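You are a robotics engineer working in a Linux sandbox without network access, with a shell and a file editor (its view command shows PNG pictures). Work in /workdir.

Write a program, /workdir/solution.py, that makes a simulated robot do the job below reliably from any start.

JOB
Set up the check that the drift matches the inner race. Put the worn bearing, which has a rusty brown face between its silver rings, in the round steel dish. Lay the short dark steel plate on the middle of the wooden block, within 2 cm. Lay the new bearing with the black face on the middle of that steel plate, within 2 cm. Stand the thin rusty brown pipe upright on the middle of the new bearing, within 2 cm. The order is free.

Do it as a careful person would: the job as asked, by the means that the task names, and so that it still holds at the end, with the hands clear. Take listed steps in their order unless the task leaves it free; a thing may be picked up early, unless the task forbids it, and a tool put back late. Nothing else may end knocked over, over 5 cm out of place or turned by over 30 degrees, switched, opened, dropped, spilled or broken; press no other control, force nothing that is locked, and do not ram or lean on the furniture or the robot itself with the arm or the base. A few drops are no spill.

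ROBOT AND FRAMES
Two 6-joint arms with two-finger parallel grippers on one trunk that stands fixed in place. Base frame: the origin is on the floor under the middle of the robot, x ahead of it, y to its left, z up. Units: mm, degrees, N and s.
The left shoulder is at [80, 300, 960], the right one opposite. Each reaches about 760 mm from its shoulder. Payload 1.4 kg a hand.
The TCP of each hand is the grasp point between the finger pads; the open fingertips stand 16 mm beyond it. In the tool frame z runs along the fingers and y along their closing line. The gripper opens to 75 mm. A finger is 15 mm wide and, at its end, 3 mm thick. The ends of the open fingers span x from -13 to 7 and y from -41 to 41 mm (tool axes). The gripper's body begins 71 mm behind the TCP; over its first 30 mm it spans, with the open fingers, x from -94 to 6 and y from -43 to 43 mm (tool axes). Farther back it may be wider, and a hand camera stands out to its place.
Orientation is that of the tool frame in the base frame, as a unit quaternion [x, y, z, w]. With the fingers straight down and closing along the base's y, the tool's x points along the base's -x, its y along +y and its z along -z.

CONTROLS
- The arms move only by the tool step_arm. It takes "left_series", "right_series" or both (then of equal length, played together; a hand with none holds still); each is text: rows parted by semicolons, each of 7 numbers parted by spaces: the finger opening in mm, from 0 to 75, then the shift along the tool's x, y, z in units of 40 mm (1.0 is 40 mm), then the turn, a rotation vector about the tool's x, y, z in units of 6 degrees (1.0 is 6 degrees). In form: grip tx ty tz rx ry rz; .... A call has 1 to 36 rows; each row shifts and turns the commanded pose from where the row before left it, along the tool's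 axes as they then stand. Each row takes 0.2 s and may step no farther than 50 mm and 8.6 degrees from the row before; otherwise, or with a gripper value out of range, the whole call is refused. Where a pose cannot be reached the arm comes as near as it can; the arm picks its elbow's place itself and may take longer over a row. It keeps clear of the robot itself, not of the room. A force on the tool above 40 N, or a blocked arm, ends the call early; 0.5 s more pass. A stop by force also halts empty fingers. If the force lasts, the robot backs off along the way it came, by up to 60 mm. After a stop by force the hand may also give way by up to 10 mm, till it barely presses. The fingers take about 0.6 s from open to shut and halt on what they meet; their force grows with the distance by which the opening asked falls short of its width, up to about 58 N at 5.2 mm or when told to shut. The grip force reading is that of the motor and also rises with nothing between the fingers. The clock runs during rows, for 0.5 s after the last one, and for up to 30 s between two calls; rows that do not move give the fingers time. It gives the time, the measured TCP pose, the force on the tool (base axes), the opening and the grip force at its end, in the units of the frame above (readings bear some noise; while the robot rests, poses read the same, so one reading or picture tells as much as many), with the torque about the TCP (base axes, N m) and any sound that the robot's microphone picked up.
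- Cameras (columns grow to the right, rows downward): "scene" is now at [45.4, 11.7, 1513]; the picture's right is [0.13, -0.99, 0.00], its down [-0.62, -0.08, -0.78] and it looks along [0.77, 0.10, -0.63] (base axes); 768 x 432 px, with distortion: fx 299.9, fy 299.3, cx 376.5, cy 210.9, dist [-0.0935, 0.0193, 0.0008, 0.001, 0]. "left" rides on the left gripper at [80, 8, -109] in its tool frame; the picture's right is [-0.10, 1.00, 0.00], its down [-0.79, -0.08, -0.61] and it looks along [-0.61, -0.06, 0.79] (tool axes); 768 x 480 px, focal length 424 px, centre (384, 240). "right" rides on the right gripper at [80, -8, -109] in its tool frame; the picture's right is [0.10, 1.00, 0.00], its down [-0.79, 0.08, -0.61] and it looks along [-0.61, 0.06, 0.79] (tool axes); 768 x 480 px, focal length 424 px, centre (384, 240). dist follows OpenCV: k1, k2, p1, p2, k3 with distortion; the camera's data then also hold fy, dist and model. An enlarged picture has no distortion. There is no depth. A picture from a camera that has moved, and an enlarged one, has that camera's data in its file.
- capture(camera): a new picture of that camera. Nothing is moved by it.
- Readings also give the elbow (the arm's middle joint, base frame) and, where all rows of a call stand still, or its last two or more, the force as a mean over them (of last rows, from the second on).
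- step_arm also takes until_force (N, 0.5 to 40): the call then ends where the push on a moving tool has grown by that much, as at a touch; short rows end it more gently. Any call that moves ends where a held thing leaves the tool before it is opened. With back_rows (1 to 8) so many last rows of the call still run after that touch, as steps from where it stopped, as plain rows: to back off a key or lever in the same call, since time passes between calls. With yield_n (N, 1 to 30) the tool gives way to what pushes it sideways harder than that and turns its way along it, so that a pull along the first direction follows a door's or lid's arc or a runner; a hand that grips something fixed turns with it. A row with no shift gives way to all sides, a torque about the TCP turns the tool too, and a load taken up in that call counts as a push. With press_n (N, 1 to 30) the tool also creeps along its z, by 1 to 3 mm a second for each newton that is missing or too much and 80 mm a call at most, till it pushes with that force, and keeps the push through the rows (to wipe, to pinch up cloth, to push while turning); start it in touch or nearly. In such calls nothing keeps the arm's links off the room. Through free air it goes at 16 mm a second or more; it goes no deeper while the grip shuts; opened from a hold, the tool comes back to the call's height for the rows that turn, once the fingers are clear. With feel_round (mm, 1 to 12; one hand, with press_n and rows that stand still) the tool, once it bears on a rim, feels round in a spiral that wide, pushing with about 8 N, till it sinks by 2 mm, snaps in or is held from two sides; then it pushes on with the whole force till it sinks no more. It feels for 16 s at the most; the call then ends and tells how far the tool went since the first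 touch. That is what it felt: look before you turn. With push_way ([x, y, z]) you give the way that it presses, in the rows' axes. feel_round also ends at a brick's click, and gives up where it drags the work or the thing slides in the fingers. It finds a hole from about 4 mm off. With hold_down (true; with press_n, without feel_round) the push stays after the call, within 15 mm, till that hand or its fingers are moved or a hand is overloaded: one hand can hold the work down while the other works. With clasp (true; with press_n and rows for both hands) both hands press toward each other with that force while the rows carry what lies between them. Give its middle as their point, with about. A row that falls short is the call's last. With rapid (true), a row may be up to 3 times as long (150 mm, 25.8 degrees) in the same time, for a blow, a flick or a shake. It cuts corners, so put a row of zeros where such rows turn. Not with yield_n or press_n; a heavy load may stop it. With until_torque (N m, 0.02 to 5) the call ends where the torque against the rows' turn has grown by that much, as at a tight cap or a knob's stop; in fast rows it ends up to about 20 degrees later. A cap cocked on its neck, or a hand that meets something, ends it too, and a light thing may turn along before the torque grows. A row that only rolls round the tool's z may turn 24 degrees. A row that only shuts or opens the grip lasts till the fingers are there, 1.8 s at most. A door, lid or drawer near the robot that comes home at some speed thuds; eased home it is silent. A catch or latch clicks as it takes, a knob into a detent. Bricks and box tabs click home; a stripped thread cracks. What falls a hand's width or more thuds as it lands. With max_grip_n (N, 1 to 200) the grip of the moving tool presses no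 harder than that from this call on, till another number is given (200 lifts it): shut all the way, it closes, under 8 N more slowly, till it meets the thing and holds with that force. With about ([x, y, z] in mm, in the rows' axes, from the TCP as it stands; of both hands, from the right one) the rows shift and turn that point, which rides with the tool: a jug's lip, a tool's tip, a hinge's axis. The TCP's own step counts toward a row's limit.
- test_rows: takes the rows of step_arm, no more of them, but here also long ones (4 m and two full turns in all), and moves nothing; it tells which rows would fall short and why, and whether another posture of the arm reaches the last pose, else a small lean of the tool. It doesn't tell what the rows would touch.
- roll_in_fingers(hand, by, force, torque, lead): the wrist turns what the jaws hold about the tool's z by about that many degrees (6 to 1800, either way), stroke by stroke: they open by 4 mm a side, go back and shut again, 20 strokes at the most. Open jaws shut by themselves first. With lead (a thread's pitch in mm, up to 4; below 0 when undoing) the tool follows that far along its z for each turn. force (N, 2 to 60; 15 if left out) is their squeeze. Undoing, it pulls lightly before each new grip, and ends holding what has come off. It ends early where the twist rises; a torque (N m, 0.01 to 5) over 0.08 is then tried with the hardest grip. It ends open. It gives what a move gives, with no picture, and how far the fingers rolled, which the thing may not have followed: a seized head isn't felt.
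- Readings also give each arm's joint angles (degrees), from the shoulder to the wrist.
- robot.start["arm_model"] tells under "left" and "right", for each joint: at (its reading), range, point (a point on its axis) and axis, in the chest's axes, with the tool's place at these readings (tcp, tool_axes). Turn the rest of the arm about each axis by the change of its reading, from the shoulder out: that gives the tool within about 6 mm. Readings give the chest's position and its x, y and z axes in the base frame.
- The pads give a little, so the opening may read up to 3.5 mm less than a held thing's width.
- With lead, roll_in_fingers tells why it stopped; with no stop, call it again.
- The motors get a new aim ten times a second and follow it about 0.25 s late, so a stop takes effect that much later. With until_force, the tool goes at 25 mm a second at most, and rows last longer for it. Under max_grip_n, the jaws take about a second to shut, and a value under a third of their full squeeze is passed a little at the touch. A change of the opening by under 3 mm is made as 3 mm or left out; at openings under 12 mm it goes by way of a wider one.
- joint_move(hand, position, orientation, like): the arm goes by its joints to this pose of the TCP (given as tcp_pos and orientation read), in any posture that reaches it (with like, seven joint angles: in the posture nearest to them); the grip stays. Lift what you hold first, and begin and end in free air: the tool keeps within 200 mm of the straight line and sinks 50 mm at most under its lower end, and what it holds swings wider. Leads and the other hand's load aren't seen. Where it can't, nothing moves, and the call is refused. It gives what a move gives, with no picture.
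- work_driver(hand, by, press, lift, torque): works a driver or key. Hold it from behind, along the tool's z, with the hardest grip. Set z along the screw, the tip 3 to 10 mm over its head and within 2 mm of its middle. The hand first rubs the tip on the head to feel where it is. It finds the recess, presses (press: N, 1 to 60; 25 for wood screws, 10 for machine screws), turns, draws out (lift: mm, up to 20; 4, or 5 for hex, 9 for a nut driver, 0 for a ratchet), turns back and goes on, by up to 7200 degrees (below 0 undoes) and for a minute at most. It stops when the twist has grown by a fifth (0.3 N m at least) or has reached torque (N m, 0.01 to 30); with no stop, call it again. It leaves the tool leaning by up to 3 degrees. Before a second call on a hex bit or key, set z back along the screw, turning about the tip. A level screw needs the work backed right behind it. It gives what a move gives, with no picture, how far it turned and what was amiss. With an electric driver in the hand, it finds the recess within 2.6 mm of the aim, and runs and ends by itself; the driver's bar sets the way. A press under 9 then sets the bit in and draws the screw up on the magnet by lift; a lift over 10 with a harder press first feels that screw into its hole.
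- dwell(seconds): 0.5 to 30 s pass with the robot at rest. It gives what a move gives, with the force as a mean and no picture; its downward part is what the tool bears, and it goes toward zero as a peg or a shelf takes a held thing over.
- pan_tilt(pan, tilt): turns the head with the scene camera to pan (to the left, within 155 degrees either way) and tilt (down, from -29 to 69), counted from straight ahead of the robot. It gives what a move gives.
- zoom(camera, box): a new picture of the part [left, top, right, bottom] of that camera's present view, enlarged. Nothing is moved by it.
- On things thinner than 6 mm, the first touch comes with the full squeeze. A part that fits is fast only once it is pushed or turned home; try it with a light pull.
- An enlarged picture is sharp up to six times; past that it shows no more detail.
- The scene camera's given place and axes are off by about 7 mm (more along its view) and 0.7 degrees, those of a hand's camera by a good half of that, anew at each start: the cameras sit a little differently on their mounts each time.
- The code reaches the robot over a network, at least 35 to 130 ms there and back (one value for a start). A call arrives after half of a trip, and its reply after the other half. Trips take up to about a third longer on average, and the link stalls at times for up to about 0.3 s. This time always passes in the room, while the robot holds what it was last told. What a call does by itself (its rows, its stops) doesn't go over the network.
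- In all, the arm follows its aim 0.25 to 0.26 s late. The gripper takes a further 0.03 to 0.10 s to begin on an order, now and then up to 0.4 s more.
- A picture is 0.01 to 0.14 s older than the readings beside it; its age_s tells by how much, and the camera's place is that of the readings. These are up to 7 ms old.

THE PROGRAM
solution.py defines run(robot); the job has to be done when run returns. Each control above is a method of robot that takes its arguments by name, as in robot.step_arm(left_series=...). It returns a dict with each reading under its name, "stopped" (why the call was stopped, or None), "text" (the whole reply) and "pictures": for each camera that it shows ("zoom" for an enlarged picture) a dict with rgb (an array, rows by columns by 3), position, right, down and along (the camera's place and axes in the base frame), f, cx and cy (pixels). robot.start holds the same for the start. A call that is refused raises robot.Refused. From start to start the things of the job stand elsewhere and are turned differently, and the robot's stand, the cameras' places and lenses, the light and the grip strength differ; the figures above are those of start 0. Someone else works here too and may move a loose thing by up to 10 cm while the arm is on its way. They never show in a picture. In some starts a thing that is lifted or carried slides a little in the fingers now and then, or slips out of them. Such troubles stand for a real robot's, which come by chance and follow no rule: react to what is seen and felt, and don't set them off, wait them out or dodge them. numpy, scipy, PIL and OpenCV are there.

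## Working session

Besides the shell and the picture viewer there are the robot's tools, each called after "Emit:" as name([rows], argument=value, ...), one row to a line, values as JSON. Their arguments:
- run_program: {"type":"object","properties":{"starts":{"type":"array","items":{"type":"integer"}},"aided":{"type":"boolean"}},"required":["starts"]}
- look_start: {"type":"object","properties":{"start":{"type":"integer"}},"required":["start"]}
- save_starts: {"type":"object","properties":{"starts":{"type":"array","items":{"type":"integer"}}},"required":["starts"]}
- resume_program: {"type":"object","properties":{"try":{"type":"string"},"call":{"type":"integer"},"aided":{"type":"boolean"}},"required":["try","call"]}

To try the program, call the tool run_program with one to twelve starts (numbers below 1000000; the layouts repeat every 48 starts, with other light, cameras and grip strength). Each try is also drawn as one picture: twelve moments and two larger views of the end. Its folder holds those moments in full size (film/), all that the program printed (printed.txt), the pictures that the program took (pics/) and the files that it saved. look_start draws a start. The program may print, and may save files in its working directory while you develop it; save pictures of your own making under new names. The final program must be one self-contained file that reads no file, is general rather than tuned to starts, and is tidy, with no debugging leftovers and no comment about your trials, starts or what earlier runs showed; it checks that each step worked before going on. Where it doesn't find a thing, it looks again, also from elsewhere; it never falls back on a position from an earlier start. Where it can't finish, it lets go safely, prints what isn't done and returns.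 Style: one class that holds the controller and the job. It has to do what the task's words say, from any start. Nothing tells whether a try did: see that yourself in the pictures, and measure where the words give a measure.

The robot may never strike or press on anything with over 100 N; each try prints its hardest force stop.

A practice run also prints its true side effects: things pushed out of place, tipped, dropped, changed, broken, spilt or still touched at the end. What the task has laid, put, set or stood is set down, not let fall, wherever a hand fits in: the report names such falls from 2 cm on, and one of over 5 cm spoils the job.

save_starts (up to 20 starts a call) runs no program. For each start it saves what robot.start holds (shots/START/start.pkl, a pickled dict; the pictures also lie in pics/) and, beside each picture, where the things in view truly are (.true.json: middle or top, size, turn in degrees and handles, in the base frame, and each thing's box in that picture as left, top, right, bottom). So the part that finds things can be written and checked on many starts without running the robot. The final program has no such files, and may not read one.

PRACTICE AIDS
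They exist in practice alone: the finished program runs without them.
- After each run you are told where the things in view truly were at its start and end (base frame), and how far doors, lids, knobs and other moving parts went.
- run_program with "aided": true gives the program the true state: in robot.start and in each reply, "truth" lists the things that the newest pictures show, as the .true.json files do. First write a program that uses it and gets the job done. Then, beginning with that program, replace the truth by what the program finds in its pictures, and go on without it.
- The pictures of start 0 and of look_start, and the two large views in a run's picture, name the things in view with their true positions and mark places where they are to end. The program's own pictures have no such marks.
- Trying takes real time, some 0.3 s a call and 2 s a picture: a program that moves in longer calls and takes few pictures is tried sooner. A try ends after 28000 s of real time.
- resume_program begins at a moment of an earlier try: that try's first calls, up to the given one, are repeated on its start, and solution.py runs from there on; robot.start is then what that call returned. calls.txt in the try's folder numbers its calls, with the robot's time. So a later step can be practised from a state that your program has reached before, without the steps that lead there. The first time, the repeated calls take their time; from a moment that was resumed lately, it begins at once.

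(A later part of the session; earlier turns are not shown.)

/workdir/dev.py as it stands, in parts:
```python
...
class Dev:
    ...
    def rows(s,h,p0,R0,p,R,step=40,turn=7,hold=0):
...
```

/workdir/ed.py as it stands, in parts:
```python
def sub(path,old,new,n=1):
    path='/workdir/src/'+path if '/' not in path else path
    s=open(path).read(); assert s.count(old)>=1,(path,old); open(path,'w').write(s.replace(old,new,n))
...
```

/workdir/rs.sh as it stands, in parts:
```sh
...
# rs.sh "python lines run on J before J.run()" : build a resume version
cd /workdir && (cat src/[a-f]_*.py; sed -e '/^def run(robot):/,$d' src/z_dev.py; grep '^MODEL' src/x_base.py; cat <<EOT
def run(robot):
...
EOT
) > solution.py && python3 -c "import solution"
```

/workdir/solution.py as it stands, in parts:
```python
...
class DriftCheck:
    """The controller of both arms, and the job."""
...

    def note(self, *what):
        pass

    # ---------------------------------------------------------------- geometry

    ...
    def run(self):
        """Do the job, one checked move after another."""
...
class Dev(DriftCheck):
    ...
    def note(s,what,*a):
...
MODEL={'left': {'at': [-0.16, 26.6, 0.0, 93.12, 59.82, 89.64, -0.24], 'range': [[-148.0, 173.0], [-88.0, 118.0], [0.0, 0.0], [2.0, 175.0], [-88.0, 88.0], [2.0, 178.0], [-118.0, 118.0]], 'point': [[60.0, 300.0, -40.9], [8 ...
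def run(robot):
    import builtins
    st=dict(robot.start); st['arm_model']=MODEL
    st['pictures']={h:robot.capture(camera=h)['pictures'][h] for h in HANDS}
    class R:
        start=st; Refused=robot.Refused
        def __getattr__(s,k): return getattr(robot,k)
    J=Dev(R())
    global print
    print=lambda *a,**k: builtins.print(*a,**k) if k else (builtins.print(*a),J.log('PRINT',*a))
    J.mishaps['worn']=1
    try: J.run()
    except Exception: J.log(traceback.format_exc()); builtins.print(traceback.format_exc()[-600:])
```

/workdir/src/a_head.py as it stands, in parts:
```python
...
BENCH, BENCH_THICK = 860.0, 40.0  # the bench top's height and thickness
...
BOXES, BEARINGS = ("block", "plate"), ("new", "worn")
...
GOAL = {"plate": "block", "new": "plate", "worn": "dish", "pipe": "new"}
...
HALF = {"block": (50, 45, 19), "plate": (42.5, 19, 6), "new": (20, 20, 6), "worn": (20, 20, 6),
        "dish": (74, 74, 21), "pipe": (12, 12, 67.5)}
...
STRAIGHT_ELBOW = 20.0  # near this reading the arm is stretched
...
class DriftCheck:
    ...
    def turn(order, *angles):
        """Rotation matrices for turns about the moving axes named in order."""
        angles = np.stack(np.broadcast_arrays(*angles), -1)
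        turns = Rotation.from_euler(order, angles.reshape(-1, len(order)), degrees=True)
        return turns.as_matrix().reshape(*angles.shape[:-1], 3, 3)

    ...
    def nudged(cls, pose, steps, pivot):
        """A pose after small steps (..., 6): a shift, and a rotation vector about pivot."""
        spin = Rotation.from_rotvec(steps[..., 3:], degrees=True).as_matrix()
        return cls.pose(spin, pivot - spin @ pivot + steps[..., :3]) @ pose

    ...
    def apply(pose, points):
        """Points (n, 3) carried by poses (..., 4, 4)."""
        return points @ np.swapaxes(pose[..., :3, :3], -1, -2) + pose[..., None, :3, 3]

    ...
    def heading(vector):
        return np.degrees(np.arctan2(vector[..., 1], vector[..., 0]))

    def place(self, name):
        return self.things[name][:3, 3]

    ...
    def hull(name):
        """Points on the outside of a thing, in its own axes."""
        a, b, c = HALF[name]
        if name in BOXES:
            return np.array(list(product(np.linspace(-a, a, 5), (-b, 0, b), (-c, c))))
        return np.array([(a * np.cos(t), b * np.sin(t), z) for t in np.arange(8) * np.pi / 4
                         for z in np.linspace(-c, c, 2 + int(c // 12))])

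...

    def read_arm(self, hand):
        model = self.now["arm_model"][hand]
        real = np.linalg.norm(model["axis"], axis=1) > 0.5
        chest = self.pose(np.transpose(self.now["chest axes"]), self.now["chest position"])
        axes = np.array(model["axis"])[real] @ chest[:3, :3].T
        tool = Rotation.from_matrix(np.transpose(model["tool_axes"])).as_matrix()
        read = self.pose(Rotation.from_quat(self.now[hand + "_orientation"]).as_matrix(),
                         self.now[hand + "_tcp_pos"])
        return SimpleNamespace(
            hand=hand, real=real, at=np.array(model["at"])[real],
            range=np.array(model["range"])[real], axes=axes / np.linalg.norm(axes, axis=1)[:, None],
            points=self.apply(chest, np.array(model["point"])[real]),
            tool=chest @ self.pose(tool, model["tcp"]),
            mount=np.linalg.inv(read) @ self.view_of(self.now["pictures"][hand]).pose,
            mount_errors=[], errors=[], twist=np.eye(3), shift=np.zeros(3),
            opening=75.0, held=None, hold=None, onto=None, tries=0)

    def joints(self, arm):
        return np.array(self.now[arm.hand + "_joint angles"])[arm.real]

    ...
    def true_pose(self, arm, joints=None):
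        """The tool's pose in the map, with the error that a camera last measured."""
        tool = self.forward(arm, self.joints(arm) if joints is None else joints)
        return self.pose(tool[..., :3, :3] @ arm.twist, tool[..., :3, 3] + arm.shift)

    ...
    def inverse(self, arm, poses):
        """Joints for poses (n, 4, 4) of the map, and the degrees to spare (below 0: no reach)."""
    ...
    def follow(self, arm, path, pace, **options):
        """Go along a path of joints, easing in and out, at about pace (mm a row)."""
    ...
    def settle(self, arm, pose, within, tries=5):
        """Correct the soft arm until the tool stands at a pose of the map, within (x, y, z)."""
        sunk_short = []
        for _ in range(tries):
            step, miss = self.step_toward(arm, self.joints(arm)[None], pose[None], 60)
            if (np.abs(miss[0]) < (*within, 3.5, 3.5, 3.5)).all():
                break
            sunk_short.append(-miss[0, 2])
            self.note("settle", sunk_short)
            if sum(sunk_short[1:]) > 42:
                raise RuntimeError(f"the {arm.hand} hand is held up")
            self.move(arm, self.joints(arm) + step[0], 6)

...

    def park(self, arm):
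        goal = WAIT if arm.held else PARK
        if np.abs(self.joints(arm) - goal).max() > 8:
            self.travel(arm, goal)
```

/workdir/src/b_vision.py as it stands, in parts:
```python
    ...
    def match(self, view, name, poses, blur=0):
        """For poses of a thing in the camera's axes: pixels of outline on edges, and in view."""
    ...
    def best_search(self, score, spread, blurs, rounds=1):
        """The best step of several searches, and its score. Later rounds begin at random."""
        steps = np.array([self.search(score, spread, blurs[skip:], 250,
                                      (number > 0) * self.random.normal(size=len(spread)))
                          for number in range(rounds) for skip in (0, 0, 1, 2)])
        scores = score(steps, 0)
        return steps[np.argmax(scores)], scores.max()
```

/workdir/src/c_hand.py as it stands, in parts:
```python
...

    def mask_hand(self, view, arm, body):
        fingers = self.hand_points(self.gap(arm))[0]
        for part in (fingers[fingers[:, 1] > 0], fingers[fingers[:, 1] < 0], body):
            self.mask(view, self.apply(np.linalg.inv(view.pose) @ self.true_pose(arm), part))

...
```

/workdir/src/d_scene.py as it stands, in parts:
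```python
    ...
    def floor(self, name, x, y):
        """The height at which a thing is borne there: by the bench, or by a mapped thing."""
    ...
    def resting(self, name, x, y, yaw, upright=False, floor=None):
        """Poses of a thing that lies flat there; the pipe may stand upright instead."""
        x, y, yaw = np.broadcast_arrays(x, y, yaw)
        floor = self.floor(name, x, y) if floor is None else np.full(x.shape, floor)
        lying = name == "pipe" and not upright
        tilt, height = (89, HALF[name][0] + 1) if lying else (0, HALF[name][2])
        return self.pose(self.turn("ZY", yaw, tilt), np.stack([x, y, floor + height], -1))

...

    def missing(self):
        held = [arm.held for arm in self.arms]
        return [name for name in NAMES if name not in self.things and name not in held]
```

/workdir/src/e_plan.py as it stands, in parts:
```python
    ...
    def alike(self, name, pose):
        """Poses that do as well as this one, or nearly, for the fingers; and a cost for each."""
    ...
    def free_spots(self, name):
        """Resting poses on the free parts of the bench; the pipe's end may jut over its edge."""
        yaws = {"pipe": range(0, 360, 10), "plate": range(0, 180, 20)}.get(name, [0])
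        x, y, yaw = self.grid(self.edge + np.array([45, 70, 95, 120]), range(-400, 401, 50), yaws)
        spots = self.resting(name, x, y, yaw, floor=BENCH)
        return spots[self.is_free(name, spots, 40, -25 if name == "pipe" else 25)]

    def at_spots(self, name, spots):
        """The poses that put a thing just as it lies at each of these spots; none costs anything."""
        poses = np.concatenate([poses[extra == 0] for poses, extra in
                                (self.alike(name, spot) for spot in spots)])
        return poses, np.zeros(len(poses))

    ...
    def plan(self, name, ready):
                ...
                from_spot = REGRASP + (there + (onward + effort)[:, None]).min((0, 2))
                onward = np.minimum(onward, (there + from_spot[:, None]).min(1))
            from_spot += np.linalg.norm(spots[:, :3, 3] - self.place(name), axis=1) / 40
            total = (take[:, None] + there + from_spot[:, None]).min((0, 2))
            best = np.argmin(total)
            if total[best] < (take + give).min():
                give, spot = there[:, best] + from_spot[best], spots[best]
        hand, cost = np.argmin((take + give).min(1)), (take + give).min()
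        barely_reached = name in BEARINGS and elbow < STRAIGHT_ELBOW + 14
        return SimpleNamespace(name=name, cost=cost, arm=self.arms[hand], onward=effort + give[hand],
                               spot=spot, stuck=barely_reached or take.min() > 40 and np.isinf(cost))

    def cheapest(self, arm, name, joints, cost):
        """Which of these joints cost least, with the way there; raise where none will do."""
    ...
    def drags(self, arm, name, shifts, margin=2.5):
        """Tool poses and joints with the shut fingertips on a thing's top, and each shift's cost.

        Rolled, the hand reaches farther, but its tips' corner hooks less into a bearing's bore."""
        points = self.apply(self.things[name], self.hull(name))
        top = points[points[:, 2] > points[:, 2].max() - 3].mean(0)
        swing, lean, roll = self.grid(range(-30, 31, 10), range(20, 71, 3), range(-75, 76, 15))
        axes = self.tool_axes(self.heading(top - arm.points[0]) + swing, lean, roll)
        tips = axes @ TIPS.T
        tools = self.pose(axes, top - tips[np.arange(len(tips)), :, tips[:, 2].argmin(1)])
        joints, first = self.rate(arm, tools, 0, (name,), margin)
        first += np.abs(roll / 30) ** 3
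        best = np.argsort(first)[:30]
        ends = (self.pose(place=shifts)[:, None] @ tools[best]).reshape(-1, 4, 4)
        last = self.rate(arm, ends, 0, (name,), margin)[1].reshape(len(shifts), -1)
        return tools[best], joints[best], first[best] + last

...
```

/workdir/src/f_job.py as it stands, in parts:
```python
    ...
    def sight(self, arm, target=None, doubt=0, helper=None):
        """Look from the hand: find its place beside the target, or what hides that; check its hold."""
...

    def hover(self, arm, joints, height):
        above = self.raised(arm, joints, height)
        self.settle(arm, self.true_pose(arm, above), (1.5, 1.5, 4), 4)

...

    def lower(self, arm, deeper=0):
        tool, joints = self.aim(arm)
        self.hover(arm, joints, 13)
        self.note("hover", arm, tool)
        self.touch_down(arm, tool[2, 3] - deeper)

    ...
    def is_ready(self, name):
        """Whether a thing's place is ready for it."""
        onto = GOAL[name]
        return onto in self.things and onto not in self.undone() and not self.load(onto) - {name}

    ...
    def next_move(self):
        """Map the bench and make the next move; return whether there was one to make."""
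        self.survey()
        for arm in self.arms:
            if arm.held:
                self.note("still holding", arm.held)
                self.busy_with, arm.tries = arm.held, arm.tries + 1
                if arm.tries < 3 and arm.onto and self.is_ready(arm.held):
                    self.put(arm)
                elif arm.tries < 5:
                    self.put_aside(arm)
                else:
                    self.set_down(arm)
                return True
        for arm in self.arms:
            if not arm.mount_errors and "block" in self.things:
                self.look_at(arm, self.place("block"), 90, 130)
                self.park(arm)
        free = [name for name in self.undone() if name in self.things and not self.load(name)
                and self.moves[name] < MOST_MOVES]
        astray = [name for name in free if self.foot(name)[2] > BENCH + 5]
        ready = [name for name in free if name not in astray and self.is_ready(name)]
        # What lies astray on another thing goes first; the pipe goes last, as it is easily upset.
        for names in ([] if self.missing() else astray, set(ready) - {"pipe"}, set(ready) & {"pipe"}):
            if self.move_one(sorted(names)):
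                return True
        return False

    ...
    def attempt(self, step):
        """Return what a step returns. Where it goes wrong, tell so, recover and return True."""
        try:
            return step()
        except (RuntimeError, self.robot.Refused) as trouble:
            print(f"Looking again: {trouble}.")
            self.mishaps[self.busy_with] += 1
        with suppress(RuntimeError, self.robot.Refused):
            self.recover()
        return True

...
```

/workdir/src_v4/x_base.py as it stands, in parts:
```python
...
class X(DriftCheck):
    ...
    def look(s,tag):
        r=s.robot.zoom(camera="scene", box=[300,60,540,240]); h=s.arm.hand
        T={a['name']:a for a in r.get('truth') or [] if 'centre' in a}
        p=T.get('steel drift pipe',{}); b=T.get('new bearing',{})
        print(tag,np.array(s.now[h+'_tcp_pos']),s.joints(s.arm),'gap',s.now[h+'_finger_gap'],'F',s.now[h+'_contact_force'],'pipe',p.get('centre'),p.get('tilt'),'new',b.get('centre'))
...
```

```bash
cd /workdir && for f in $(grep -l "was stopped" runs/02[6-9]*/log.txt runs/03*/log.txt); do echo $f; grep -B6 -A3 "was stopped" $f | sed -E 's/ +/ /g' | cut -c1-190; done
```

```text
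runs/026_start113/log.txt
145 254.3 touch asked 6 gone -0.2 above 4.1 thing [ 502.9 -230.4 876.8] z [28.1 2.5] Fz 8.5
145 254.3 closing err [-0. -0.3 -1.9] [-0.1 0.5 -0. ] F [-5.3, -0.3, 8.5] q [10 28 96 24 94 6]
149 259.2 hold pipe 0.46 step [-0.9 -0.1 0.9 -0.1 -1.2 0. ] at [-2.9 -0.1 8.6] gap 23.6 TRUE [ 520. -226. 899.] y-68 t93.0
153 268.7 hover err [ 8. -7.6 16.6] [ 2.4 -0.7 -1.1] F [-3.9, 0.3, -2.7] q [ 6 45 62 67 58 -80]
154 271.3 touch asked 30 gone 10.7 above 15.9 thing [ 518. -207.4 879.2] z [ -1.1 -57.3] Fz 3.1
155 272.6 touch asked 12 gone 3.9 above 12.0 thing [ 517.7 -206.5 875.3] z [ -1.1 -57.3] Fz 4.8
156 273.4 PRINT Looking again: the right arm was stopped: stopped in row 1 (right hand): the force on the tool passed its limit at 40 N (the readings are from after the stop); the commanded 
162 282.8 survey edge 465.0 block 0.67 [603 -4 879] dish 0.54 [586 274 881] plate 0.74 [607 -4 904] new 0.69 [607 -4 916] worn 0.55 [586 270 880] pipe 0.55 [ 518 -201 873]
162 282.8 MOVE pipe right 7 goal
164 293.2 located pipe 0.61 tw [ 1.8 1.1 -1.4] sh [-16.3 -7.8 5.6] q [ 7 47 55 71 64 100]
runs/026_start114/log.txt
147 263.4 MOVE pipe right 7 goal
149 274.0 located pipe 0.65 tw [ 1.4 -2.3 -1.1] sh [-12.3 6.3 -3.7] q [ 8 20 98 54 63 103]
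152 277.6 located pipe 0.66 tw [ 2.1 -2.3 -0.8] sh [-12.4 9.7 -2.1] q [ -1 22 105 46 58 92]
157 284.2 touch asked 11 gone 0.8 above 7.0 thing [ 417.5 -172.9 880.3] z [-0.1 29.9] Fz 4.3
158 285.6 touch asked 10 gone 0.6 above 6.4 thing [ 417.5 -173.1 879.6] z [-0.8 31. ] Fz 8.1
158 285.6 closing err [-0.1 -0. 0.4] [ 2.7 1.5 -0.4] F [-3.8, -2.6, 8.1] q [ -2 28 105 46 55 90]
161 290.5 PRINT Looking again: the right arm was stopped: stopped in row 6 (right hand): the held thing left the tool; the commanded pose is now the measured one.
168 299.0 survey edge 370.0 block 0.63 [509 -75 879] dish 0.52 [483 279 881] plate 0.69 [509 -76 904] new 0.67 [508 -77 916] worn 0.48 [496 279 880] pipe 0.55 [ 483 -196 873]
168 299.0 MOVE pipe right 8 goal
170 309.5 located pipe 0.68 tw [ 1.2 -2.1 -1.3] sh [-14.9 2.6 -3.4] q [ 6 37 74 66 58 93]
runs/026_start115/log.txt
390 627.9 located pipe 0.68 tw [-0.7 0.6 -0.8] sh [-11. 17.8 -4.1] q [ -1 46 68 59 124 -92]
394 633.2 touch asked 10 gone 1.2 above 5.6 thing [ 519.5 -417.6 878.7] z [ 0.5 -33.2] Fz 2.8
395 634.4 touch asked 9 gone 1.0 above 4.6 thing [ 518.7 -419.1 877.7] z [ -0.2 -34.2] Fz 3.2
396 635.5 touch asked 5 gone -0.1 above 4.7 thing [ 518.9 -418.9 877.8] z [ -0.5 -34.8] Fz 5.3
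396 635.5 closing err [-0.6 -2.2 -1.3] [-2.4 1.1 0. ] F [-9.7, 0.3, 5.3] q [ 0 51 68 61 127 -91]
400 640.3 hold pipe 0.54 step [-0.5 0.2 1.3 0.4 -1.2 -0.5] at [-26.3 0.2 -10.8] gap 23.7 TRUE [ 537. -403. 897.] y17 t86.0
401 643.5 PRINT Looking again: the right arm was stopped: stopped in row 10 (right hand): the held thing left the tool; the commanded pose is now the measured one.
408 653.4 survey edge 473.0 block 0.67 [611 -69 879] dish 0.53 [587 288 881] plate 0.73 [611 -71 904] new 0.63 [612 -69 916] worn 0.57 [596 289 880] pipe 0.54 [ 634 -374 873]
408 653.4 MOVE pipe right 17 ('DRAG', array([-95.3, 55. , 0. ]))
410 663.0 located pipe 0.45 tw [-4. 3.6 -0.2] sh [-3.7 10. 5.9] q [-8 34 65 40 89 0]
runs/027_start113/log.txt
 55 107.7 located plate 0.64 tw [-1.2 0.7 -1.3] sh [-13.4 -13.2 -1.2] q [ 21 45 63 49 52 -60]
 59 113.0 touch asked 6 gone -0.1 above 3.0 thing [511.5 -56.4 877.7] z [ 0.4 38.1] Fz 3.7
 60 113.9 touch asked 6 gone 0.8 above 2.3 thing [511.1 -56.2 876.9] z [ 0.1 38.1] Fz 4.6
 61 114.9 touch asked 5 gone 0.4 above 1.8 thing [511.2 -56.2 876.5] z [ 0. 38.3] Fz 6.5
 62 115.9 touch asked 5 gone 1.2 above 0.7 thing [510.4 -55.9 875.4] z [-0.2 38.4] Fz 5.8
 62 115.9 closing err [-1.2 0.2 -2.3] [ 0.1 0.7 -0.2] F [-2.8, -2.6, 5.8] q [ 21 49 62 49 51 -60]
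 65 121.1 PRINT Looking again: the right arm was stopped: stopped in row 6 (right hand): the held thing left the tool; the commanded pose is now the measured one.
 72 131.9 survey edge 465.0 block 0.61 [602 -4 879] dish 0.53 [585 274 881] plate 0.61 [509 -52 866] new 0.72 [552 133 866] worn 0.51 [590 273 880] pipe 0.54 [ 508 -230 873]
 72 131.9 MOVE plate right 8 goal
 74 145.9 located plate 0.64 tw [-1.7 0.3 -1.6] sh [-13. -12.7 -0.4] q [ 14 49 46 70 49 -67]
runs/027_start119/log.txt
120 209.9 MOVE pipe right 21 ('via', array([ 524., -200.]), np.float64(-90.0))
122 219.3 located pipe 0.53 tw [ 0.7 -1.2 -2.1] sh [-7.6 8.1 8.1] q [ 9 16 98 39 91 7]
128 225.6 located pipe 0.55 tw [ 0.7 -0.9 -2.2] sh [-7.1 10.4 6.6] q [ 9 26 94 27 91 6]
133 232.4 touch asked 10 gone 1.1 above 5.7 thing [ 512. -217.7 878.3] z [27.9 2.3] Fz 6.5
134 233.6 touch asked 9 gone 0.3 above 5.4 thing [ 512.3 -217.5 878. ] z [27.6 2.4] Fz 6.7
134 233.6 closing err [-1.1 0.1 -0.6] [-0.2 1. 0.3] F [-10.6, -2.3, 6.7] q [ 9 30 93 29 91 6]
137 239.4 PRINT Looking again: the right arm was stopped: stopped in row 6 (right hand): the held thing left the tool; the commanded pose is now the measured one.
144 247.5 survey edge 479.0 block 0.74 [618 -66 879] dish 0.58 [618 269 881] plate 0.76 [622 -65 904] new 0.67 [625 -66 916] worn 0.54 [622 274 880] pipe 0.57 [ 522 -217 873]
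144 247.5 MOVE pipe right 24 ('via', array([ 524., -200.]), np.float64(-90.0))
146 257.8 located pipe 0.57 tw [ 0.2 -1.2 -2.9] sh [-4.6 7.3 6.9] q [ 9 31 74 61 90 6]
runs/027_start124/log.txt
 20 53.5 located plate 0.57 tw [ 0.9 0.3 -0.3] sh [ -3.6 -14.7 3.1] q [ 3 43 55 79 58 -86]
 22 56.4 located plate 0.62 tw [ 0.3 0.6 -0.4] sh [ -4. -14. 1.8] q [ 10 41 66 64 57 -80]
 26 62.8 touch asked 8 gone 2.6 above 2.1 thing [ 507.5 -183. 877.6] z [-0.7 31.3] Fz 2.3
 27 63.8 touch asked 5 gone 0.8 above 1.2 thing [ 507.1 -182.7 876.7] z [-1. 31.3] Fz 5.0
 27 63.8 closing err [-1.6 0.5 -1.8] [0.1 0.8 0. ] F [-5.2, -0.4, 5.0] q [ 9 45 67 63 56 -79]
 31 68.9 hold plate 0.71 step [ 0. 0.2 -0.2 0.3 0.1 -0.3] at [ 2.2 0.2 13.3] gap 37.7 TRUE [ 510. -172. 900.] y-90 t3.0
 32 72.3 PRINT Looking again: the right arm was stopped: stopped in row 11 (right hand): the held thing left the tool; the commanded pose is now the measured one.
 39 81.5 survey edge 475.0 block 0.65 [ 617 -183 879] dish 0.48 [588 116 881] plate 0.30 MISSING new 0.73 [573 -74 866] worn 0.67 [642 -50 866] pipe 0.53 [ 521 -285 873]
 41 88.7 located dish 0.54 tw [ 2.4 -6.1 -3.4] sh [ -0.6 -8.6 -28.5] q [-12 11 64 81 88 -4]
 43 91.0 located worn 0.62 tw [-1.3 -4.2 -1.8] sh [-17.4 -8.3 11.9] q [-1 18 50 88 89 -4]
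runs/027_start125/log.txt
 28 57.6 touch asked 5 gone 0.1 above 2.0 thing [685.4 81.4 875.9] z [ 40.3 -14.5] Fz 5.4
 29 58.6 touch asked 5 gone 0.5 above 1.5 thing [684.9 80.6 875.4] z [ 40.2 -14.4] Fz 2.1
 30 59.7 touch asked 5 gone 0.0 above 1.5 thing [684.9 80.7 875.4] z [ 40.2 -14.4] Fz 2.2
 31 60.7 touch asked 5 gone 0.7 above 0.8 thing [685.2 81.8 874.8] z [ 40.2 -14.3] Fz 5.0
 31 60.7 closing err [-0.5 1.6 -2.2] [ 0.1 -0.1 0.3] F [-5.0, 2.4, 5.0] q [20 64 40 26 90 2]
 35 66.2 hold worn 0.59 step [-0. -0.8 -1.3 -0. 0. 0. ] at [ 1.9 -0.8 12.8] gap 38.6 TRUE [686. 76. 887.] y170 t1.0
 36 68.2 PRINT Looking again: the left arm was stopped: stopped in row 4 (left hand): the held thing left the tool; the commanded pose is now the measured one.
 43 78.2 survey edge 532.0 block 0.72 [672 -46 879] dish 0.52 [654 328 881] plate 0.71 [ 580 -183 866] new 0.75 [608 80 866] worn 0.64 [687 84 866] pipe 0.52 [ 574 -276 873]
 43 78.2 MOVE plate right 11 goal
 45 91.2 located plate 0.61 tw [ 0.1 2.3 -2.2] sh [ 3.9 -4.2 -1.5] q [ -3 54 40 76 43 -82]
runs/029_start136/log.txt
 94 178.0 touch asked 5 gone -0.0 above 2.4 thing [542.2 15.4 877.7] z [28.9 16.9] Fz 2.2
 95 179.0 touch asked 5 gone 0.4 above 2.1 thing [542.2 15.4 877.4] z [28.7 16.8] Fz 2.5
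 96 179.9 touch asked 5 gone -0.2 above 2.3 thing [542.5 15.7 877.6] z [28.8 16.8] Fz 5.7
 97 180.9 touch asked 5 gone 1.2 above 1.1 thing [541.5 16.2 876.4] z [28.6 16.8] Fz 5.2
 97 180.9 closing err [-1. 0.1 -1.9] [-0.2 0.6 0.1] F [-6.1, -4.8, 5.2] q [34 50 62 30 91 -1]
101 186.4 hold new 0.75 step [-0.4 0.2 0.7 0. 0. -0. ] at [ 0.8 0.2 14.9] gap 38.9 TRUE [552. 22. 891.] y-64 t2.0
102 188.3 PRINT Looking again: the right arm was stopped: stopped in row 4 (right hand): the held thing left the tool; the commanded pose is now the measured one.
109 198.8 survey edge 479.0 block 0.64 [616 -89 879] dish 0.57 [579 182 881] plate 0.69 [616 -90 904] new 0.68 [551 24 866] worn 0.54 [577 183 880] pipe 0.57 [ 522 -224 873]
109 198.8 MOVE new right 3 goal
111 210.0 located new 0.64 tw [1. 2.8 3.9] sh [-5.8 -9. -6. ] q [34 29 86 16 93 0]
runs/029_start138/log.txt
 90 179.2 located new 0.62 tw [ 0. -2.1 -2.4] sh [5.3 0.8 4.6] q [36 44 61 32 87 -1]
 94 185.2 located new 0.60 tw [ 0.4 -1.1 -1.7] sh [4.8 1.8 5.3] q [37 56 49 29 88 0]
 98 191.0 touch asked 6 gone 0.6 above 2.1 thing [565.2 85.1 876.4] z [30.6 26. ] Fz 1.6
 99 192.0 touch asked 5 gone 0.3 above 1.9 thing [564.5 86. 876.2] z [30.6 26.1] Fz 3.1
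100 193.1 touch asked 5 gone 0.4 above 1.4 thing [565. 85.3 875.8] z [30.6 26.1] Fz 4.7
100 193.1 closing err [ 0.7 0.8 -1.6] [-0.1 0.5 0.2] F [-3.5, -2.0, 4.7] q [37 59 50 28 87 -1]
103 198.9 PRINT Looking again: the right arm was stopped: stopped in row 6 (right hand): the held thing left the tool; the commanded pose is now the measured one.
111 211.3 survey edge 488.0 block 0.68 [632 -50 879] dish 0.56 [607 239 881] plate 0.71 [630 -51 904] new 0.67 [569 91 866] worn 0.53 [611 242 880] pipe 0.49 [ 532 -184 873]
111 211.3 MOVE new left 3 goal
113 221.7 located new 0.63 tw [-0.1 1.6 2. ] sh [ 7.3 6.3 -4.7] q [ 24 16 107 5 93 3]
runs/030_start139/log.txt
 96 165.0 located new 0.62 tw [-0.4 0.7 2.4] sh [-12.7 12.6 1.4] q [12 26 98 8 91 4]
102 171.7 touch asked 6 gone 1.3 above 1.5 thing [547.3 208. 876.2] z [37.7 -6.5] Fz 3.9
103 172.6 touch asked 5 gone -0.4 above 1.9 thing [547.4 208. 876.6] z [37.7 -6.5] Fz 4.7
104 173.6 touch asked 5 gone 0.5 above 1.5 thing [547.5 207.9 876.1] z [37.6 -6.5] Fz 5.8
104 173.6 closing err [-0.3 -0.4 -1.5] [ 0.2 0.2 -0.1] F [-6.3, 1.2, 5.8] q [12 30 99 9 91 4]
108 178.4 hold new 0.69 step [-0.7 -0.4 0.4 0. -0. -0. ] at [ 1.5 -0.4 14.1] gap 38.6 TRUE [564. 197. 900.] y-116 t3.0
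109 181.3 PRINT Looking again: the left arm was stopped: stopped in row 8 (left hand): the held thing left the tool; the commanded pose is now the measured one.
114 190.7 tumbled new 0.37 [ 536.1 -152.9 879.2] [ -4.8 54.6 -15.7]
114 190.7 tumbled new 0.35 [ 519. -154.7 879.3] [ -2.9 54.9 -14.9]
114 190.7 tumbled new 0.36 [ 501.4 -156.4 879.2] [ -5.8 54.3 -16.4]
runs/030_start141/log.txt
165 276.8 touch asked 9 gone 0.6 above 8.3 thing [ 534. -275.3 881. ] z [14.4 1.5] Fz 14.6
165 276.8 closing err [0.5 0.8 2.3] [-0.1 0.3 0.1] F [0.1, 0.1, 14.6] q [ 4 44 67 56 91 -4]
170 283.1 hold pipe 0.64 step [ 1.2 0. -0.4 0. 0.9 -0.1] at [0.4 0. 5.7] gap 23.7 TRUE [ 525. -274. 907.] y-63 t94.0
173 291.1 hover err [ 1.7 -0.2 11.8] [-0.1 -4.2 0.7] F [-2.7, -0.5, -2.0] q [ 6 45 63 68 76 -85]
174 293.5 touch asked 25 gone 6.5 above 15.4 thing [ 539.5 -250.2 878.4] z [ 0.8 -57.3] Fz 4.9
175 294.9 touch asked 12 gone 0.1 above 15.3 thing [ 539.6 -249.9 878.3] z [ 0.8 -57.3] Fz 7.4
176 295.8 PRINT Looking again: the right arm was stopped: stopped in row 1 (right hand): the force on the tool passed its limit at 40 N (the readings are from after the stop); the commanded 
182 305.4 survey edge 492.0 block 0.71 [635 -28 879] dish 0.48 [620 346 881] plate 0.77 [636 -28 904] new 0.66 [640 -30 916] worn 0.50 [623 350 880] pipe 0.49 [ 548 -251 873]
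182 305.4 MOVE pipe right 9 goal
184 315.1 located pipe 0.60 tw [-1.5 -1. 1.9] sh [12.9 -4.7 12.5] q [-6 37 78 64 54 80]
187 319.0 located pipe 0.66 tw [-1.4 -0.7 1.7] sh [12.2 -4.3 10.7] q [-6 48 67 60 54 79]
195 328.4 touch asked 16 gone 0.3 above 12.3 thing [ 550.2 -224.4 885.3] z [ 5.6 33.2] Fz 16.3
196 329.4 touch asked 6 gone 1.0 above 11.2 thing [ 549.8 -224.3 884.3] z [ 5.3 33.2] Fz 17.6
196 329.4 closing err [2.1 0.8 5.2] [ 0.5 -0.2 -0.1] F [2.1, -1.5, 17.6] q [-6 52 66 61 54 80]
200 336.1 PRINT Looking again: the right arm was stopped: stopped in row 6 (right hand): the held thing left the tool; the commanded pose is now the measured one.
207 344.9 survey edge 492.0 block 0.71 [635 -28 879] dish 0.48 [619 347 881] plate 0.77 [636 -28 904] new 0.66 [640 -30 916] worn 0.51 [623 350 880] pipe 0.46 [ 587 -251 873]
207 344.9 MOVE pipe right 14 goal
209 379.5 located pipe 0.22 tw [-1.4 -0.7 1.7] sh [12.2 -4.3 10.7] q [-4 45 62 68 58 74]
runs/030_start144/log.txt
 49 95.1 MOVE worn left 3 goal
 51 106.6 located worn 0.68 tw [-1.4 -3. 0.2] sh [ -5. -10.4 9.6] q [24 47 56 32 92 3]
 56 114.2 located worn 0.55 tw [-1.4 -3.5 0.1] sh [ -8. -12. 7.1] q [24 65 34 34 92 3]
 61 120.6 touch asked 5 gone 0.7 above 1.0 thing [650. 22.6 875. ] z [ 40.1 -14.7] Fz 2.3
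 61 120.6 closing err [-1. 0.3 -2. ] [-0.1 -0.1 -0.1] F [-1.7, 1.1, 2.3] q [24 68 33 34 91 3]
 65 125.2 hold worn 0.61 step [-0.6 -0.3 0.2 -0. 0. -0. ] at [ 1.4 -0.3 14.4] gap 38.8 TRUE [656. 28. 900.] y-128 t2.0
 66 128.0 PRINT Looking again: the left arm was stopped: stopped in row 7 (left hand): the held thing left the tool; the commanded pose is now the measured one.
 73 137.6 survey edge 482.0 block 0.72 [624 -93 879] dish 0.50 [610 256 881] plate 0.72 [627 -95 904] new 0.68 [598 22 866] worn 0.60 [663 91 866] pipe 0.50 [ 525 -237 873]
 73 137.6 MOVE new right 4 goal
 75 149.9 located new 0.67 tw [-1.5 2.1 0.4] sh [ -0.2 -15.7 -6.8] q [ 38 45 59 34 112 19]
runs/030_start147/log.txt
 57 119.7 located plate 0.68 tw [ 0.9 -2.6 -2.6] sh [-0.1 3.3 6.2] q [ 18 39 72 54 55 -68]
 63 127.4 touch asked 6 gone -0.1 above 3.2 thing [493.3 -90. 878.2] z [-0.4 36. ] Fz 3.1
 64 128.8 touch asked 6 gone 0.6 above 2.6 thing [493.8 -91.3 877.6] z [-0.6 36. ] Fz 3.7
 65 129.8 touch asked 6 gone 0.1 above 2.5 thing [493. -90.6 877.5] z [-0.8 36.2] Fz 6.6
 65 129.8 closing err [-0.3 -0.2 -0.5] [ 0.2 0.6 -0.3] F [-3.0, -0.9, 6.6] q [ 18 43 71 54 55 -67]
 69 135.2 hold plate 0.67 step [ 0.2 -0.3 -1.1 0.1 0.2 0.2] at [ 2.2 -0.3 12.7] gap 37.7 TRUE [494. -96. 892.] y-90 t2.0
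 70 137.4 PRINT Looking again: the right arm was stopped: stopped in row 5 (right hand): the held thing left the tool; the commanded pose is now the measured one.
 77 147.9 survey edge 475.0 block 0.56 [616 -80 879] dish 0.54 [573 232 881] plate 0.56 [494 -87 866] new 0.70 [567 53 866] worn 0.54 [580 230 880] pipe 0.58 [ 523 -215 873]
 77 147.9 MOVE plate right 6 goal
 79 160.7 located plate 0.62 tw [ 0.8 -2.6 -2.2] sh [-1.9 3.3 7.2] q [ 12 28 81 50 60 -56]
--
 87 172.4 touch asked 6 gone 0.3 above 2.5 thing [492.7 -93.9 877.5] z [ 8.6 34.9] Fz 2.7
 88 173.4 touch asked 5 gone 0.7 above 1.7 thing [492.6 -94.5 876.7] z [ 8.4 34.9] Fz 4.8
 89 174.4 touch asked 5 gone -0.0 above 1.7 thing [492.2 -93.8 876.7] z [ 8.3 34.9] Fz 5.5
 90 175.5 touch asked 5 gone 0.1 above 1.6 thing [492.7 -93.9 876.6] z [ 8.3 35. ] Fz 7.7
 90 175.5 closing err [-0.1 -0.2 -1.4] [-0. 0.3 -0.2] F [-5.7, -2.5, 7.7] q [ 18 37 83 39 59 -50]
 94 180.7 hold plate 0.68 step [-1.7 -0.3 -3.2 0.4 -3.4 0.5] at [ 0.3 -0.3 10.6] gap 37.7 TRUE [ 493. -100. 889.] y-104 t1.0
 95 183.1 PRINT Looking again: the right arm was stopped: stopped in row 6 (right hand): the held thing left the tool; the commanded pose is now the measured one.
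102 192.7 survey edge 475.0 block 0.56 [616 -80 879] dish 0.54 [573 232 881] plate 0.57 [503 -97 866] new 0.71 [567 53 866] worn 0.53 [580 230 880] pipe 0.58 [ 523 -215 873]
102 192.7 MOVE plate right 7 goal
104 205.8 located plate 0.63 tw [ 0.1 -2.6 -2.3] sh [-2.7 1.9 8.5] q [ 12 26 84 46 61 -49]
--
137 253.7 MOVE new right 3 goal
139 265.7 located new 0.64 tw [-2. -2.4 -1.3] sh [-8. 5.6 3.7] q [32 42 62 36 87 -4]
143 272.5 located new 0.56 tw [-0.8 -1.4 -2. ] sh [-7. 6.6 3.3] q [34 55 49 34 88 -4]
147 277.9 touch asked 6 gone 1.8 above 1.2 thing [561.3 49.1 875.9] z [29.1 24.2] Fz 1.1
147 277.9 closing err [ 0.1 0.9 -1.8] [-0.6 0.4 -0.1] F [-7.6, -5.0, 1.1] q [33 57 51 32 87 -3]
151 282.9 hold new 0.21 step [-6.7 1.3 0.7 0. -0. -0. ] at [-4.1 1.3 13.9] gap 40.0 TRUE [573. 47. 866.] y18 t0.0
152 284.3 PRINT Looking again: the right arm was stopped: stopped in row 1 (right hand): the held thing left the tool; the commanded pose is now the measured one.
159 295.5 survey edge 475.0 block 0.63 [616 -80 879] dish 0.54 [573 232 881] plate 0.68 [618 -78 904] new 0.66 [568 55 866] worn 0.53 [580 230 880] pipe 0.59 [ 523 -215 873]
159 295.5 MOVE new right 4 goal
161 307.0 located new 0.61 tw [-1.8 -2.1 -1.5] sh [-8.1 7.6 4.3] q [32 40 68 30 87 -3]
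runs/033_start150/log.txt
 99 405.2 located worn 0.58 tw [-0.2 -0.7 -0.2] sh [-8.8 4.3 3.7] q [10 72 21 34 82 -8]
 99 405.2 PRINT Looking again: the left hand has no way to go on with the worn.
105 414.6 survey edge 535.0 block 0.74 [673 76 879] dish 0.45 [644 400 881] plate 0.74 [670 75 904] new 0.73 [672 70 916] worn 0.71 [729 166 866] pipe 0.53 [ 577 -176 873]
105 414.6 MOVE worn left 17 goal
107 425.0 located worn 0.65 tw [-0.5 -1.2 -1.2] sh [-3.8 1.7 5.7] q [ 9 50 53 28 83 -8]
113 432.7 located worn 0.59 tw [-0.1 -0.2 -1.3] sh [-0.4 0.6 3.9] q [10 73 18 36 82 -8]
120 441.2 PRINT Looking again: the left arm was stopped: stopped in row 2 (left hand): the force on the tool passed its limit at 40 N (the readings are from after the stop); the commanded po
126 450.1 survey edge 535.0 block 0.73 [673 76 879] dish 0.47 [644 400 881] plate 0.74 [671 75 904] new 0.74 [672 70 916] worn 0.71 [729 166 866] pipe 0.52 [ 577 -176 873]
126 450.1 MOVE worn left 33 goal
128 461.3 located worn 0.66 tw [-0.6 -1.1 -1.3] sh [-3.5 1.7 5.3] q [ 9 50 53 27 83 -7]
runs/035_start102/log.txt
173 316.3 touch asked 12 gone 2.4 above 6.6 thing [590.4 160. 869.6] z [-10.7 56.3] Fz 3.4
174 318.4 released thing [590.3 160.3 870.2] z [-10.7 56.3 1.2] F [-0.7, 1.2, 0.7]
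181 329.4 survey edge 538.0 block 0.69 [681 78 879] dish 0.45 [646 410 881] plate 0.71 [683 79 904] new 0.67 [684 78 916] worn 0.52 [644 412 880] pipe 0.46 [596 169 873]
181 329.4 MOVE pipe left 17 goal
183 341.0 located pipe 0.67 tw [ 0.2 0.3 -3.1] sh [ 8.9 11.1 10.3] q [ 10 50 54 59 62 109]
189 349.3 located pipe 0.66 tw [ 0.5 0.4 -2.5] sh [7.8 8.5 8.4] q [ 5 59 45 64 60 104]
197 363.3 PRINT Looking again: the left arm was stopped: stopped in row 6 (left hand): the arm was blocked (hand on something outside); the commanded pose is now the measured one.
204 372.7 survey edge 538.0 block 0.67 [683 77 879] dish 0.46 [645 410 881] plate 0.72 [685 77 904] new 0.68 [686 77 916] worn 0.54 [644 412 880] pipe 0.45 [596 169 873]
204 372.7 MOVE pipe left 17 goal
206 384.4 located pipe 0.66 tw [ 0.5 -0.2 -2.8] sh [8.2 9.3 9.8] q [ 10 48 57 58 63 109]
```

```bash
cd /workdir && cat > final.sh <<'EOF'
#!/bin/sh
cd /workdir && python3 - <<'EOT'
import glob,re
s=''.join(open(f).read() for f in sorted(glob.glob('src/[a-f]_*.py')))
s=s.replace('''    def note(self, *what):
        pass

''','')
s=re.sub(r'(?m)^ *self\.note\(.*\n','',s)
s=s.rstrip('\n')+'\n\n\ndef run(robot):\n    DriftCheck(robot).run()\n'
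open('solution.py','w').write(s)
EOT
python3 -c "import solution"; python3 -m pyflakes solution.py 2>/dev/null; wc -l solution.py
EOF
sh final.sh; awk 'length>100 {print FILENAME": "FNR": "length": "$0}' src/[a-f]_*.py | grep -v "self.note" | cut -c1-150; python3 - <<'EOF'
import re
s=open('/workdir/solution.py').read()
for n in set(re.findall(r'\b[A-Z][A-Z_]{2,}\b',s))|set(re.findall(r'def (\w+)',s)):
    if len(re.findall(r'\b'+n+r'\b',s))<2: print('once:',n)
EOF
```

```text
1397 solution.py
src/a_head.py: 38: 104: TUMBLES = {"plate": [(tilt, 0) for tilt in (15, 30, 45, 90)] + [(0, tilt) for tilt in (20, 40, 65, 90)],
src/a_head.py: 214: 101:         swing = Rotation.from_matrix(poses[:, :3, :3] @ (tool[:, :3, :3] @ arm.twist).swapaxes(1, 2))
src/b_vision.py: 55: 102:                 rows.append((radius * out + height * z, np.cross(z, out) * 2 * np.pi * radius / count,
src/b_vision.py: 87: 103:         """Leave out the part of a picture that a body covers, given by points in the camera's axes."""
src/b_vision.py: 121: 102:         along = (found[..., 0] * (down ** 2 - right ** 2) - 2 * found[..., 1] * right * down) / length
src/c_hand.py: 50: 102:         All things near by are fitted together; the map may be stretched a little about the target."""
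src/c_hand.py: 62: 101:                 on_edges, in_view = self.match(view, name, into_camera @ stretch @ self.things[name],
src/c_hand.py: 69: 104:         view.pose = self.nudged(view.pose, self.best_search(score, spread, blurs, rounds)[0][:6], pivot)
src/c_hand.py: 106: 103:         steps = np.c_[np.outer(shift, np.cross((0, 1, 0), arm.hold[:3, 2])), np.outer(lean, (0, 1, 0))]
src/d_scene.py: 8: 101:         lens = np.array([[camera["f"], 0, camera["cx"]], [0, camera["fy"], camera["cy"]], [0, 0, 1]])
src/d_scene.py: 48: 102:         """Those poses there, with these axes, in which a thing stands on edge or leans on another."""
src/d_scene.py: 51: 104:         poses = self.pose(axes, np.stack([x, y, self.floor(name, x + low[0], y + low[1]) - low[2]], -1))
src/d_scene.py: 67: 101:         return self.resting(name, *pose[:2, 3], self.heading(pose[:3, 0 if upright else 2]), upright)
src/d_scene.py: 125: 101:             yaws = {"block": range(0, 180, 15), "plate": range(0, 180, 12), "pipe": range(0, 180, 9)}
src/d_scene.py: 184: 103:             covered = any(GOAL.get(other) == name and np.linalg.norm((pose - before[name])[:2, 3]) < 20
src/e_plan.py: 61: 103:             return (self.pose(self.turn("Z", skew) @ pose[:3, :3] @ self.turn("Z", spin), pose[:3, 3]),
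src/e_plan.py: 97: 102:         return poses @ self.pose(self.turn("Y", tilt * most_tilt)), 10 * shift ** 2 + 6 * np.abs(tilt)
src/e_plan.py: 139: 101:         """The poses that put a thing just as it lies at each of these spots; none costs anything."""
src/e_plan.py: 178: 101:         return SimpleNamespace(name=name, cost=cost, arm=self.arms[hand], onward=effort + give[hand],
src/e_plan.py: 179: 101:                                spot=spot, stuck=barely_reached or take.min() > 40 and np.isinf(cost))
src/e_plan.py: 234: 105:         return SimpleNamespace(name=name, cost=cost.min(), arm=self.arms[hand], shift=shifts[free][best])
src/e_plan.py: 243: 102:         return np.r_[self.place(name)[:2], self.apply(self.things[name], self.hull(name))[:, 2].min()]
src/e_plan.py: 255: 101:         """Joints that draw the hand back from a pose, raise and pitch it, for its camera to look."""
src/f_job.py: 12: 103:         """Look from the hand: find its place beside the target, or what hides that; check its hold."""
src/f_job.py: 107: 101:             back = self.true_pose(arm) @ self.pose(place=np.outer(np.linspace(0, -70, 8), (0, 0, 1)))
src/f_job.py: 133: 104:         self.sight(arm, "dish" if name == "worn" else "block", min(1.4, 0.9 + 0.2 * self.mishaps[name]))
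src/f_job.py: 168: 103:         foot = pipe[:3, 3] - HALF["pipe"][2] * pipe[:3, 2] - self.place("new") - (0, 0, HALF["new"][2])
src/f_job.py: 178: 104:         choices = self.at_spots(name, self.free_spots(name)) if spot is None else self.alike(name, spot)
src/f_job.py: 251: 102:         for names in ([] if self.missing() else astray, set(ready) - {"pipe"}, set(ready) & {"pipe"}):
once: __init__
once: ZYZ
once: ZYX
once: INTER_LINEAR
```

```bash
cd /workdir && rm -rf src_v5 && cp -r src src_v5 && python3 - <<'EOF'
from ed import *
A,B,C,D,E,F='a_head.py b_vision.py c_hand.py d_scene.py e_plan.py f_job.py'.split()
sub(A,'''(15, 30, 45, 90)] + [(0, tilt) for tilt in (20, 40, 65, 90)],''','''(15, 30, 45, 90)]
                    + [(0, tilt) for tilt in (20, 40, 65, 90)],''')
sub(A,'''        swing = Rotation.from_matrix(poses[:, :3, :3] @ (tool[:, :3, :3] @ arm.twist).swapaxes(1, 2))
''','''        axes = tool[:, :3, :3] @ arm.twist
        swing = Rotation.from_matrix(poses[:, :3, :3] @ axes.swapaxes(1, 2))
''')
sub(B,'''                rows.append((radius * out + height * z, np.cross(z, out) * 2 * np.pi * radius / count,
                             face * z, wall * out))
''','''                way = np.cross(z, out) * 2 * np.pi * radius / count
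                rows.append((radius * out + height * z, way, face * z, wall * out))
''')
sub(B,'''Leave out the part of a picture that a body covers, given by points in the camera's axes.''','''Leave out the part of a picture that a body covers (points in the camera's axes).''')
sub(B,'''        along = (found[..., 0] * (down ** 2 - right ** 2) - 2 * found[..., 1] * right * down) / length
        return (along * facing).sum(1),''','''        along = found[..., 0] * (down ** 2 - right ** 2) - 2 * found[..., 1] * right * down
        return (along / length * facing).sum(1),''')
sub(C,'All things near by are fitted together; the map may be stretched a little about the target.','All things near by are fitted together, with the map stretched a little if need be.')
sub(C,'''                on_edges, in_view = self.match(view, name, into_camera @ stretch @ self.things[name],
                                               blur)
''','''                poses = into_camera @ stretch @ self.things[name]
                on_edges, in_view = self.match(view, name, poses, blur)
''')
sub(C,'''        view.pose = self.nudged(view.pose, self.best_search(score, spread, blurs, rounds)[0][:6], pivot)
''','''        step, _ = self.best_search(score, spread, blurs, rounds)
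        view.pose = self.nudged(view.pose, step[:6], pivot)
''')
sub(C,'''        steps = np.c_[np.outer(shift, np.cross((0, 1, 0), arm.hold[:3, 2])), np.outer(lean, (0, 1, 0))]
''','''        across = np.cross((0, 1, 0), arm.hold[:3, 2])
        steps = np.c_[np.outer(shift, across), np.outer(lean, (0, 1, 0))]
''')
sub(D,'''        lens = np.array([[camera["f"], 0, camera["cx"]], [0, camera["fy"], camera["cy"]], [0, 0, 1]])
''','''        lens = np.diag([camera["f"], camera["fy"], 1.0])
        lens[:2, 2] = camera["cx"], camera["cy"]
''')
sub(D,'Those poses there, with these axes, in which a thing stands on edge or leans on another.','The poses there, with these axes, in which a thing stands on edge or leans on one.')
sub(D,'''        poses = self.pose(axes, np.stack([x, y, self.floor(name, x + low[0], y + low[1]) - low[2]], -1))
''','''        z = self.floor(name, x + low[0], y + low[1]) - low[2]
        poses = self.pose(axes, np.stack([x, y, z], -1))
''')
sub(D,'''        return self.resting(name, *pose[:2, 3], self.heading(pose[:3, 0 if upright else 2]), upright)
''','''        yaw = self.heading(pose[:3, 0 if upright else 2])
        return self.resting(name, *pose[:2, 3], yaw, upright)
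''')
sub(D,'''            yaws = {"block": range(0, 180, 15), "plate": range(0, 180, 12), "pipe": range(0, 180, 9)}
            sets = [self.resting(name, x, y, yaw) for yaw in yaws.get(name, (0,))]
''','''            yaws = range(0, 180, {"block": 15, "plate": 12, "pipe": 9}.get(name, 180))
            sets = [self.resting(name, x, y, yaw) for yaw in yaws]
''')
sub(D,'''            covered = any(GOAL.get(other) == name and np.linalg.norm((pose - before[name])[:2, 3]) < 20
                          for other, pose in before.items())
''','''            covered = any(np.linalg.norm((pose - before[name])[:2, 3]) < 20
                          for other, pose in before.items() if GOAL.get(other) == name)
''')
sub(E,'''            return (self.pose(self.turn("Z", skew) @ pose[:3, :3] @ self.turn("Z", spin), pose[:3, 3]),
                    np.abs(skew) / 1.5 + spin ** 2 / 50)
''','''            axes = self.turn("Z", skew) @ pose[:3, :3] @ self.turn("Z", spin)
            return self.pose(axes, pose[:3, 3]), np.abs(skew) / 1.5 + spin ** 2 / 50
''')
sub(E,'''        return poses @ self.pose(self.turn("Y", tilt * most_tilt)), 10 * shift ** 2 + 6 * np.abs(tilt)
''','''        cost = 10 * shift ** 2 + 6 * np.abs(tilt)
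        return poses @ self.pose(self.turn("Y", tilt * most_tilt)), cost
''')
sub(E,'The poses that put a thing just as it lies at each of these spots; none costs anything.','The poses that put a thing just as it lies at each of these spots, at no cost.')
sub(E,'''        barely_reached = name in BEARINGS and elbow < STRAIGHT_ELBOW + 14
        return SimpleNamespace(name=name, cost=cost, arm=self.arms[hand], onward=effort + give[hand],
                               spot=spot, stuck=barely_reached or take.min() > 40 and np.isinf(cost))
''','''        barely_reached = name in BEARINGS and elbow < STRAIGHT_ELBOW + 14
        stuck = barely_reached or (take.min() > 40 and np.isinf(cost))
        return SimpleNamespace(name=name, cost=cost, arm=self.arms[hand], spot=spot, stuck=stuck,
                               onward=effort + give[hand])
''')
sub(E,'''        return SimpleNamespace(name=name, cost=cost.min(), arm=self.arms[hand], shift=shifts[free][best])
''','''        return SimpleNamespace(name=name, cost=cost.min(), arm=self.arms[hand],
                               shift=shifts[free][best])
''')
sub(E,'''        return np.r_[self.place(name)[:2], self.apply(self.things[name], self.hull(name))[:, 2].min()]
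''','''        points = self.apply(self.things[name], self.hull(name))
        return np.r_[self.place(name)[:2], points[:, 2].min()]
''')
sub(E,'Joints that draw the hand back from a pose, raise and pitch it, for its camera to look.','Joints that draw the hand back, raise it and pitch it, for its camera to look.')
sub(F,'''"""Look from the hand: find its place beside the target, or what hides that; check its hold."""''','''"""Find the hand's place beside the target, or beside what hides that; check its hold."""''')
sub(F,'''            back = self.true_pose(arm) @ self.pose(place=np.outer(np.linspace(0, -70, 8), (0, 0, 1)))
            self.follow(arm, self.inverse(arm, back)[0], 7)
''','''            back = self.pose(place=np.outer(np.linspace(0, -70, 8), (0, 0, 1)))
            self.follow(arm, self.inverse(arm, self.true_pose(arm) @ back)[0], 7)
''')
sub(F,'''        self.sight(arm, "dish" if name == "worn" else "block", min(1.4, 0.9 + 0.2 * self.mishaps[name]))
''','''        doubt = min(1.4, 0.9 + 0.2 * self.mishaps[name])
        self.sight(arm, "dish" if name == "worn" else "block", doubt)
''')
sub(F,'''        foot = pipe[:3, 3] - HALF["pipe"][2] * pipe[:3, 2] - self.place("new") - (0, 0, HALF["new"][2])
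''','''        seat = self.place("new") + (0, 0, HALF["new"][2])
        foot = pipe[:3, 3] - HALF["pipe"][2] * pipe[:3, 2] - seat
''')
sub(F,'''        choices = self.at_spots(name, self.free_spots(name)) if spot is None else self.alike(name, spot)
''','''        if spot is None:
            choices = self.at_spots(name, self.free_spots(name))
        else:
            choices = self.alike(name, spot)
''')
sub(F,'''        astray = [name for name in free if self.foot(name)[2] > BENCH + 5]
        ready = [name for name in free if name not in astray and self.is_ready(name)]
''','''        astray = {name for name in free if self.foot(name)[2] > BENCH + 5}
        ready = {name for name in free if name not in astray and self.is_ready(name)}
''')
sub(F,'''for names in ([] if self.missing() else astray, set(ready) - {"pipe"}, set(ready) & {"pipe"}):''','''for names in (() if self.missing() else astray, ready - {"pipe"}, ready & {"pipe"}):''')
sub(F,'''        except (RuntimeError, self.robot.Refused) as trouble:''','''        except (RuntimeError, ValueError, self.robot.Refused) as trouble:''')
sub(A,'''        """Correct the soft arm until the tool stands at a pose of the map, within (x, y, z)."""
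        sunk_short = []
''','''        """Correct the soft arm until the tool stands at a pose of the map, within (x, y, z)."""
        too_high = []
''')
sub(A,'sunk_short','too_high',9)
sub(F,'''    def hover(self, arm, joints, height):
''','''    def hover(self, arm, joints, height):
        """Settle that much above the tool's place at these joints."""
''')
sub(F,'''    def lower(self, arm, deeper=0):
''','''    def lower(self, arm, deeper=0):
        """Lower the held thing onto its place."""
''')
sub(A,'''    def read_arm(self, hand):
''','''    def read_arm(self, hand):
        """An arm's model in the base frame, with all that is kept track of for it."""
''')
sub(A,'''    def park(self, arm):
''','''    def park(self, arm):
        """Take a hand out of the scene camera's view."""
''')
sub(C,'''    def mask_hand(self, view, arm, body):
''','''    def mask_hand(self, view, arm, body):
        """Leave a hand's fingers, and these points of its body, out of a picture."""
''')
sub(D,'''    def missing(self):
''','''    def missing(self):
        """The things that are neither on the map nor in a hand."""
''')
EOF
sh final.sh; awk 'length>100 {print FILENAME": "FNR": "length": "$0}' solution.py; grep -n -i -E "note|debug|start[0-9 ]|trial|open\(" solution.py
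```

```text
1419 solution.py
205:        """Take note that the tool truly stands at this pose of the map."""
300:        start = self.joints(arm)
303:        line = start + (goal - start) * share
374:            rows.extend((start + way * (i + 0.5) / count, way / count, first, second)
458:        middle, scatter = start + np.zeros(len(spread)), np.eye(len(spread))
```

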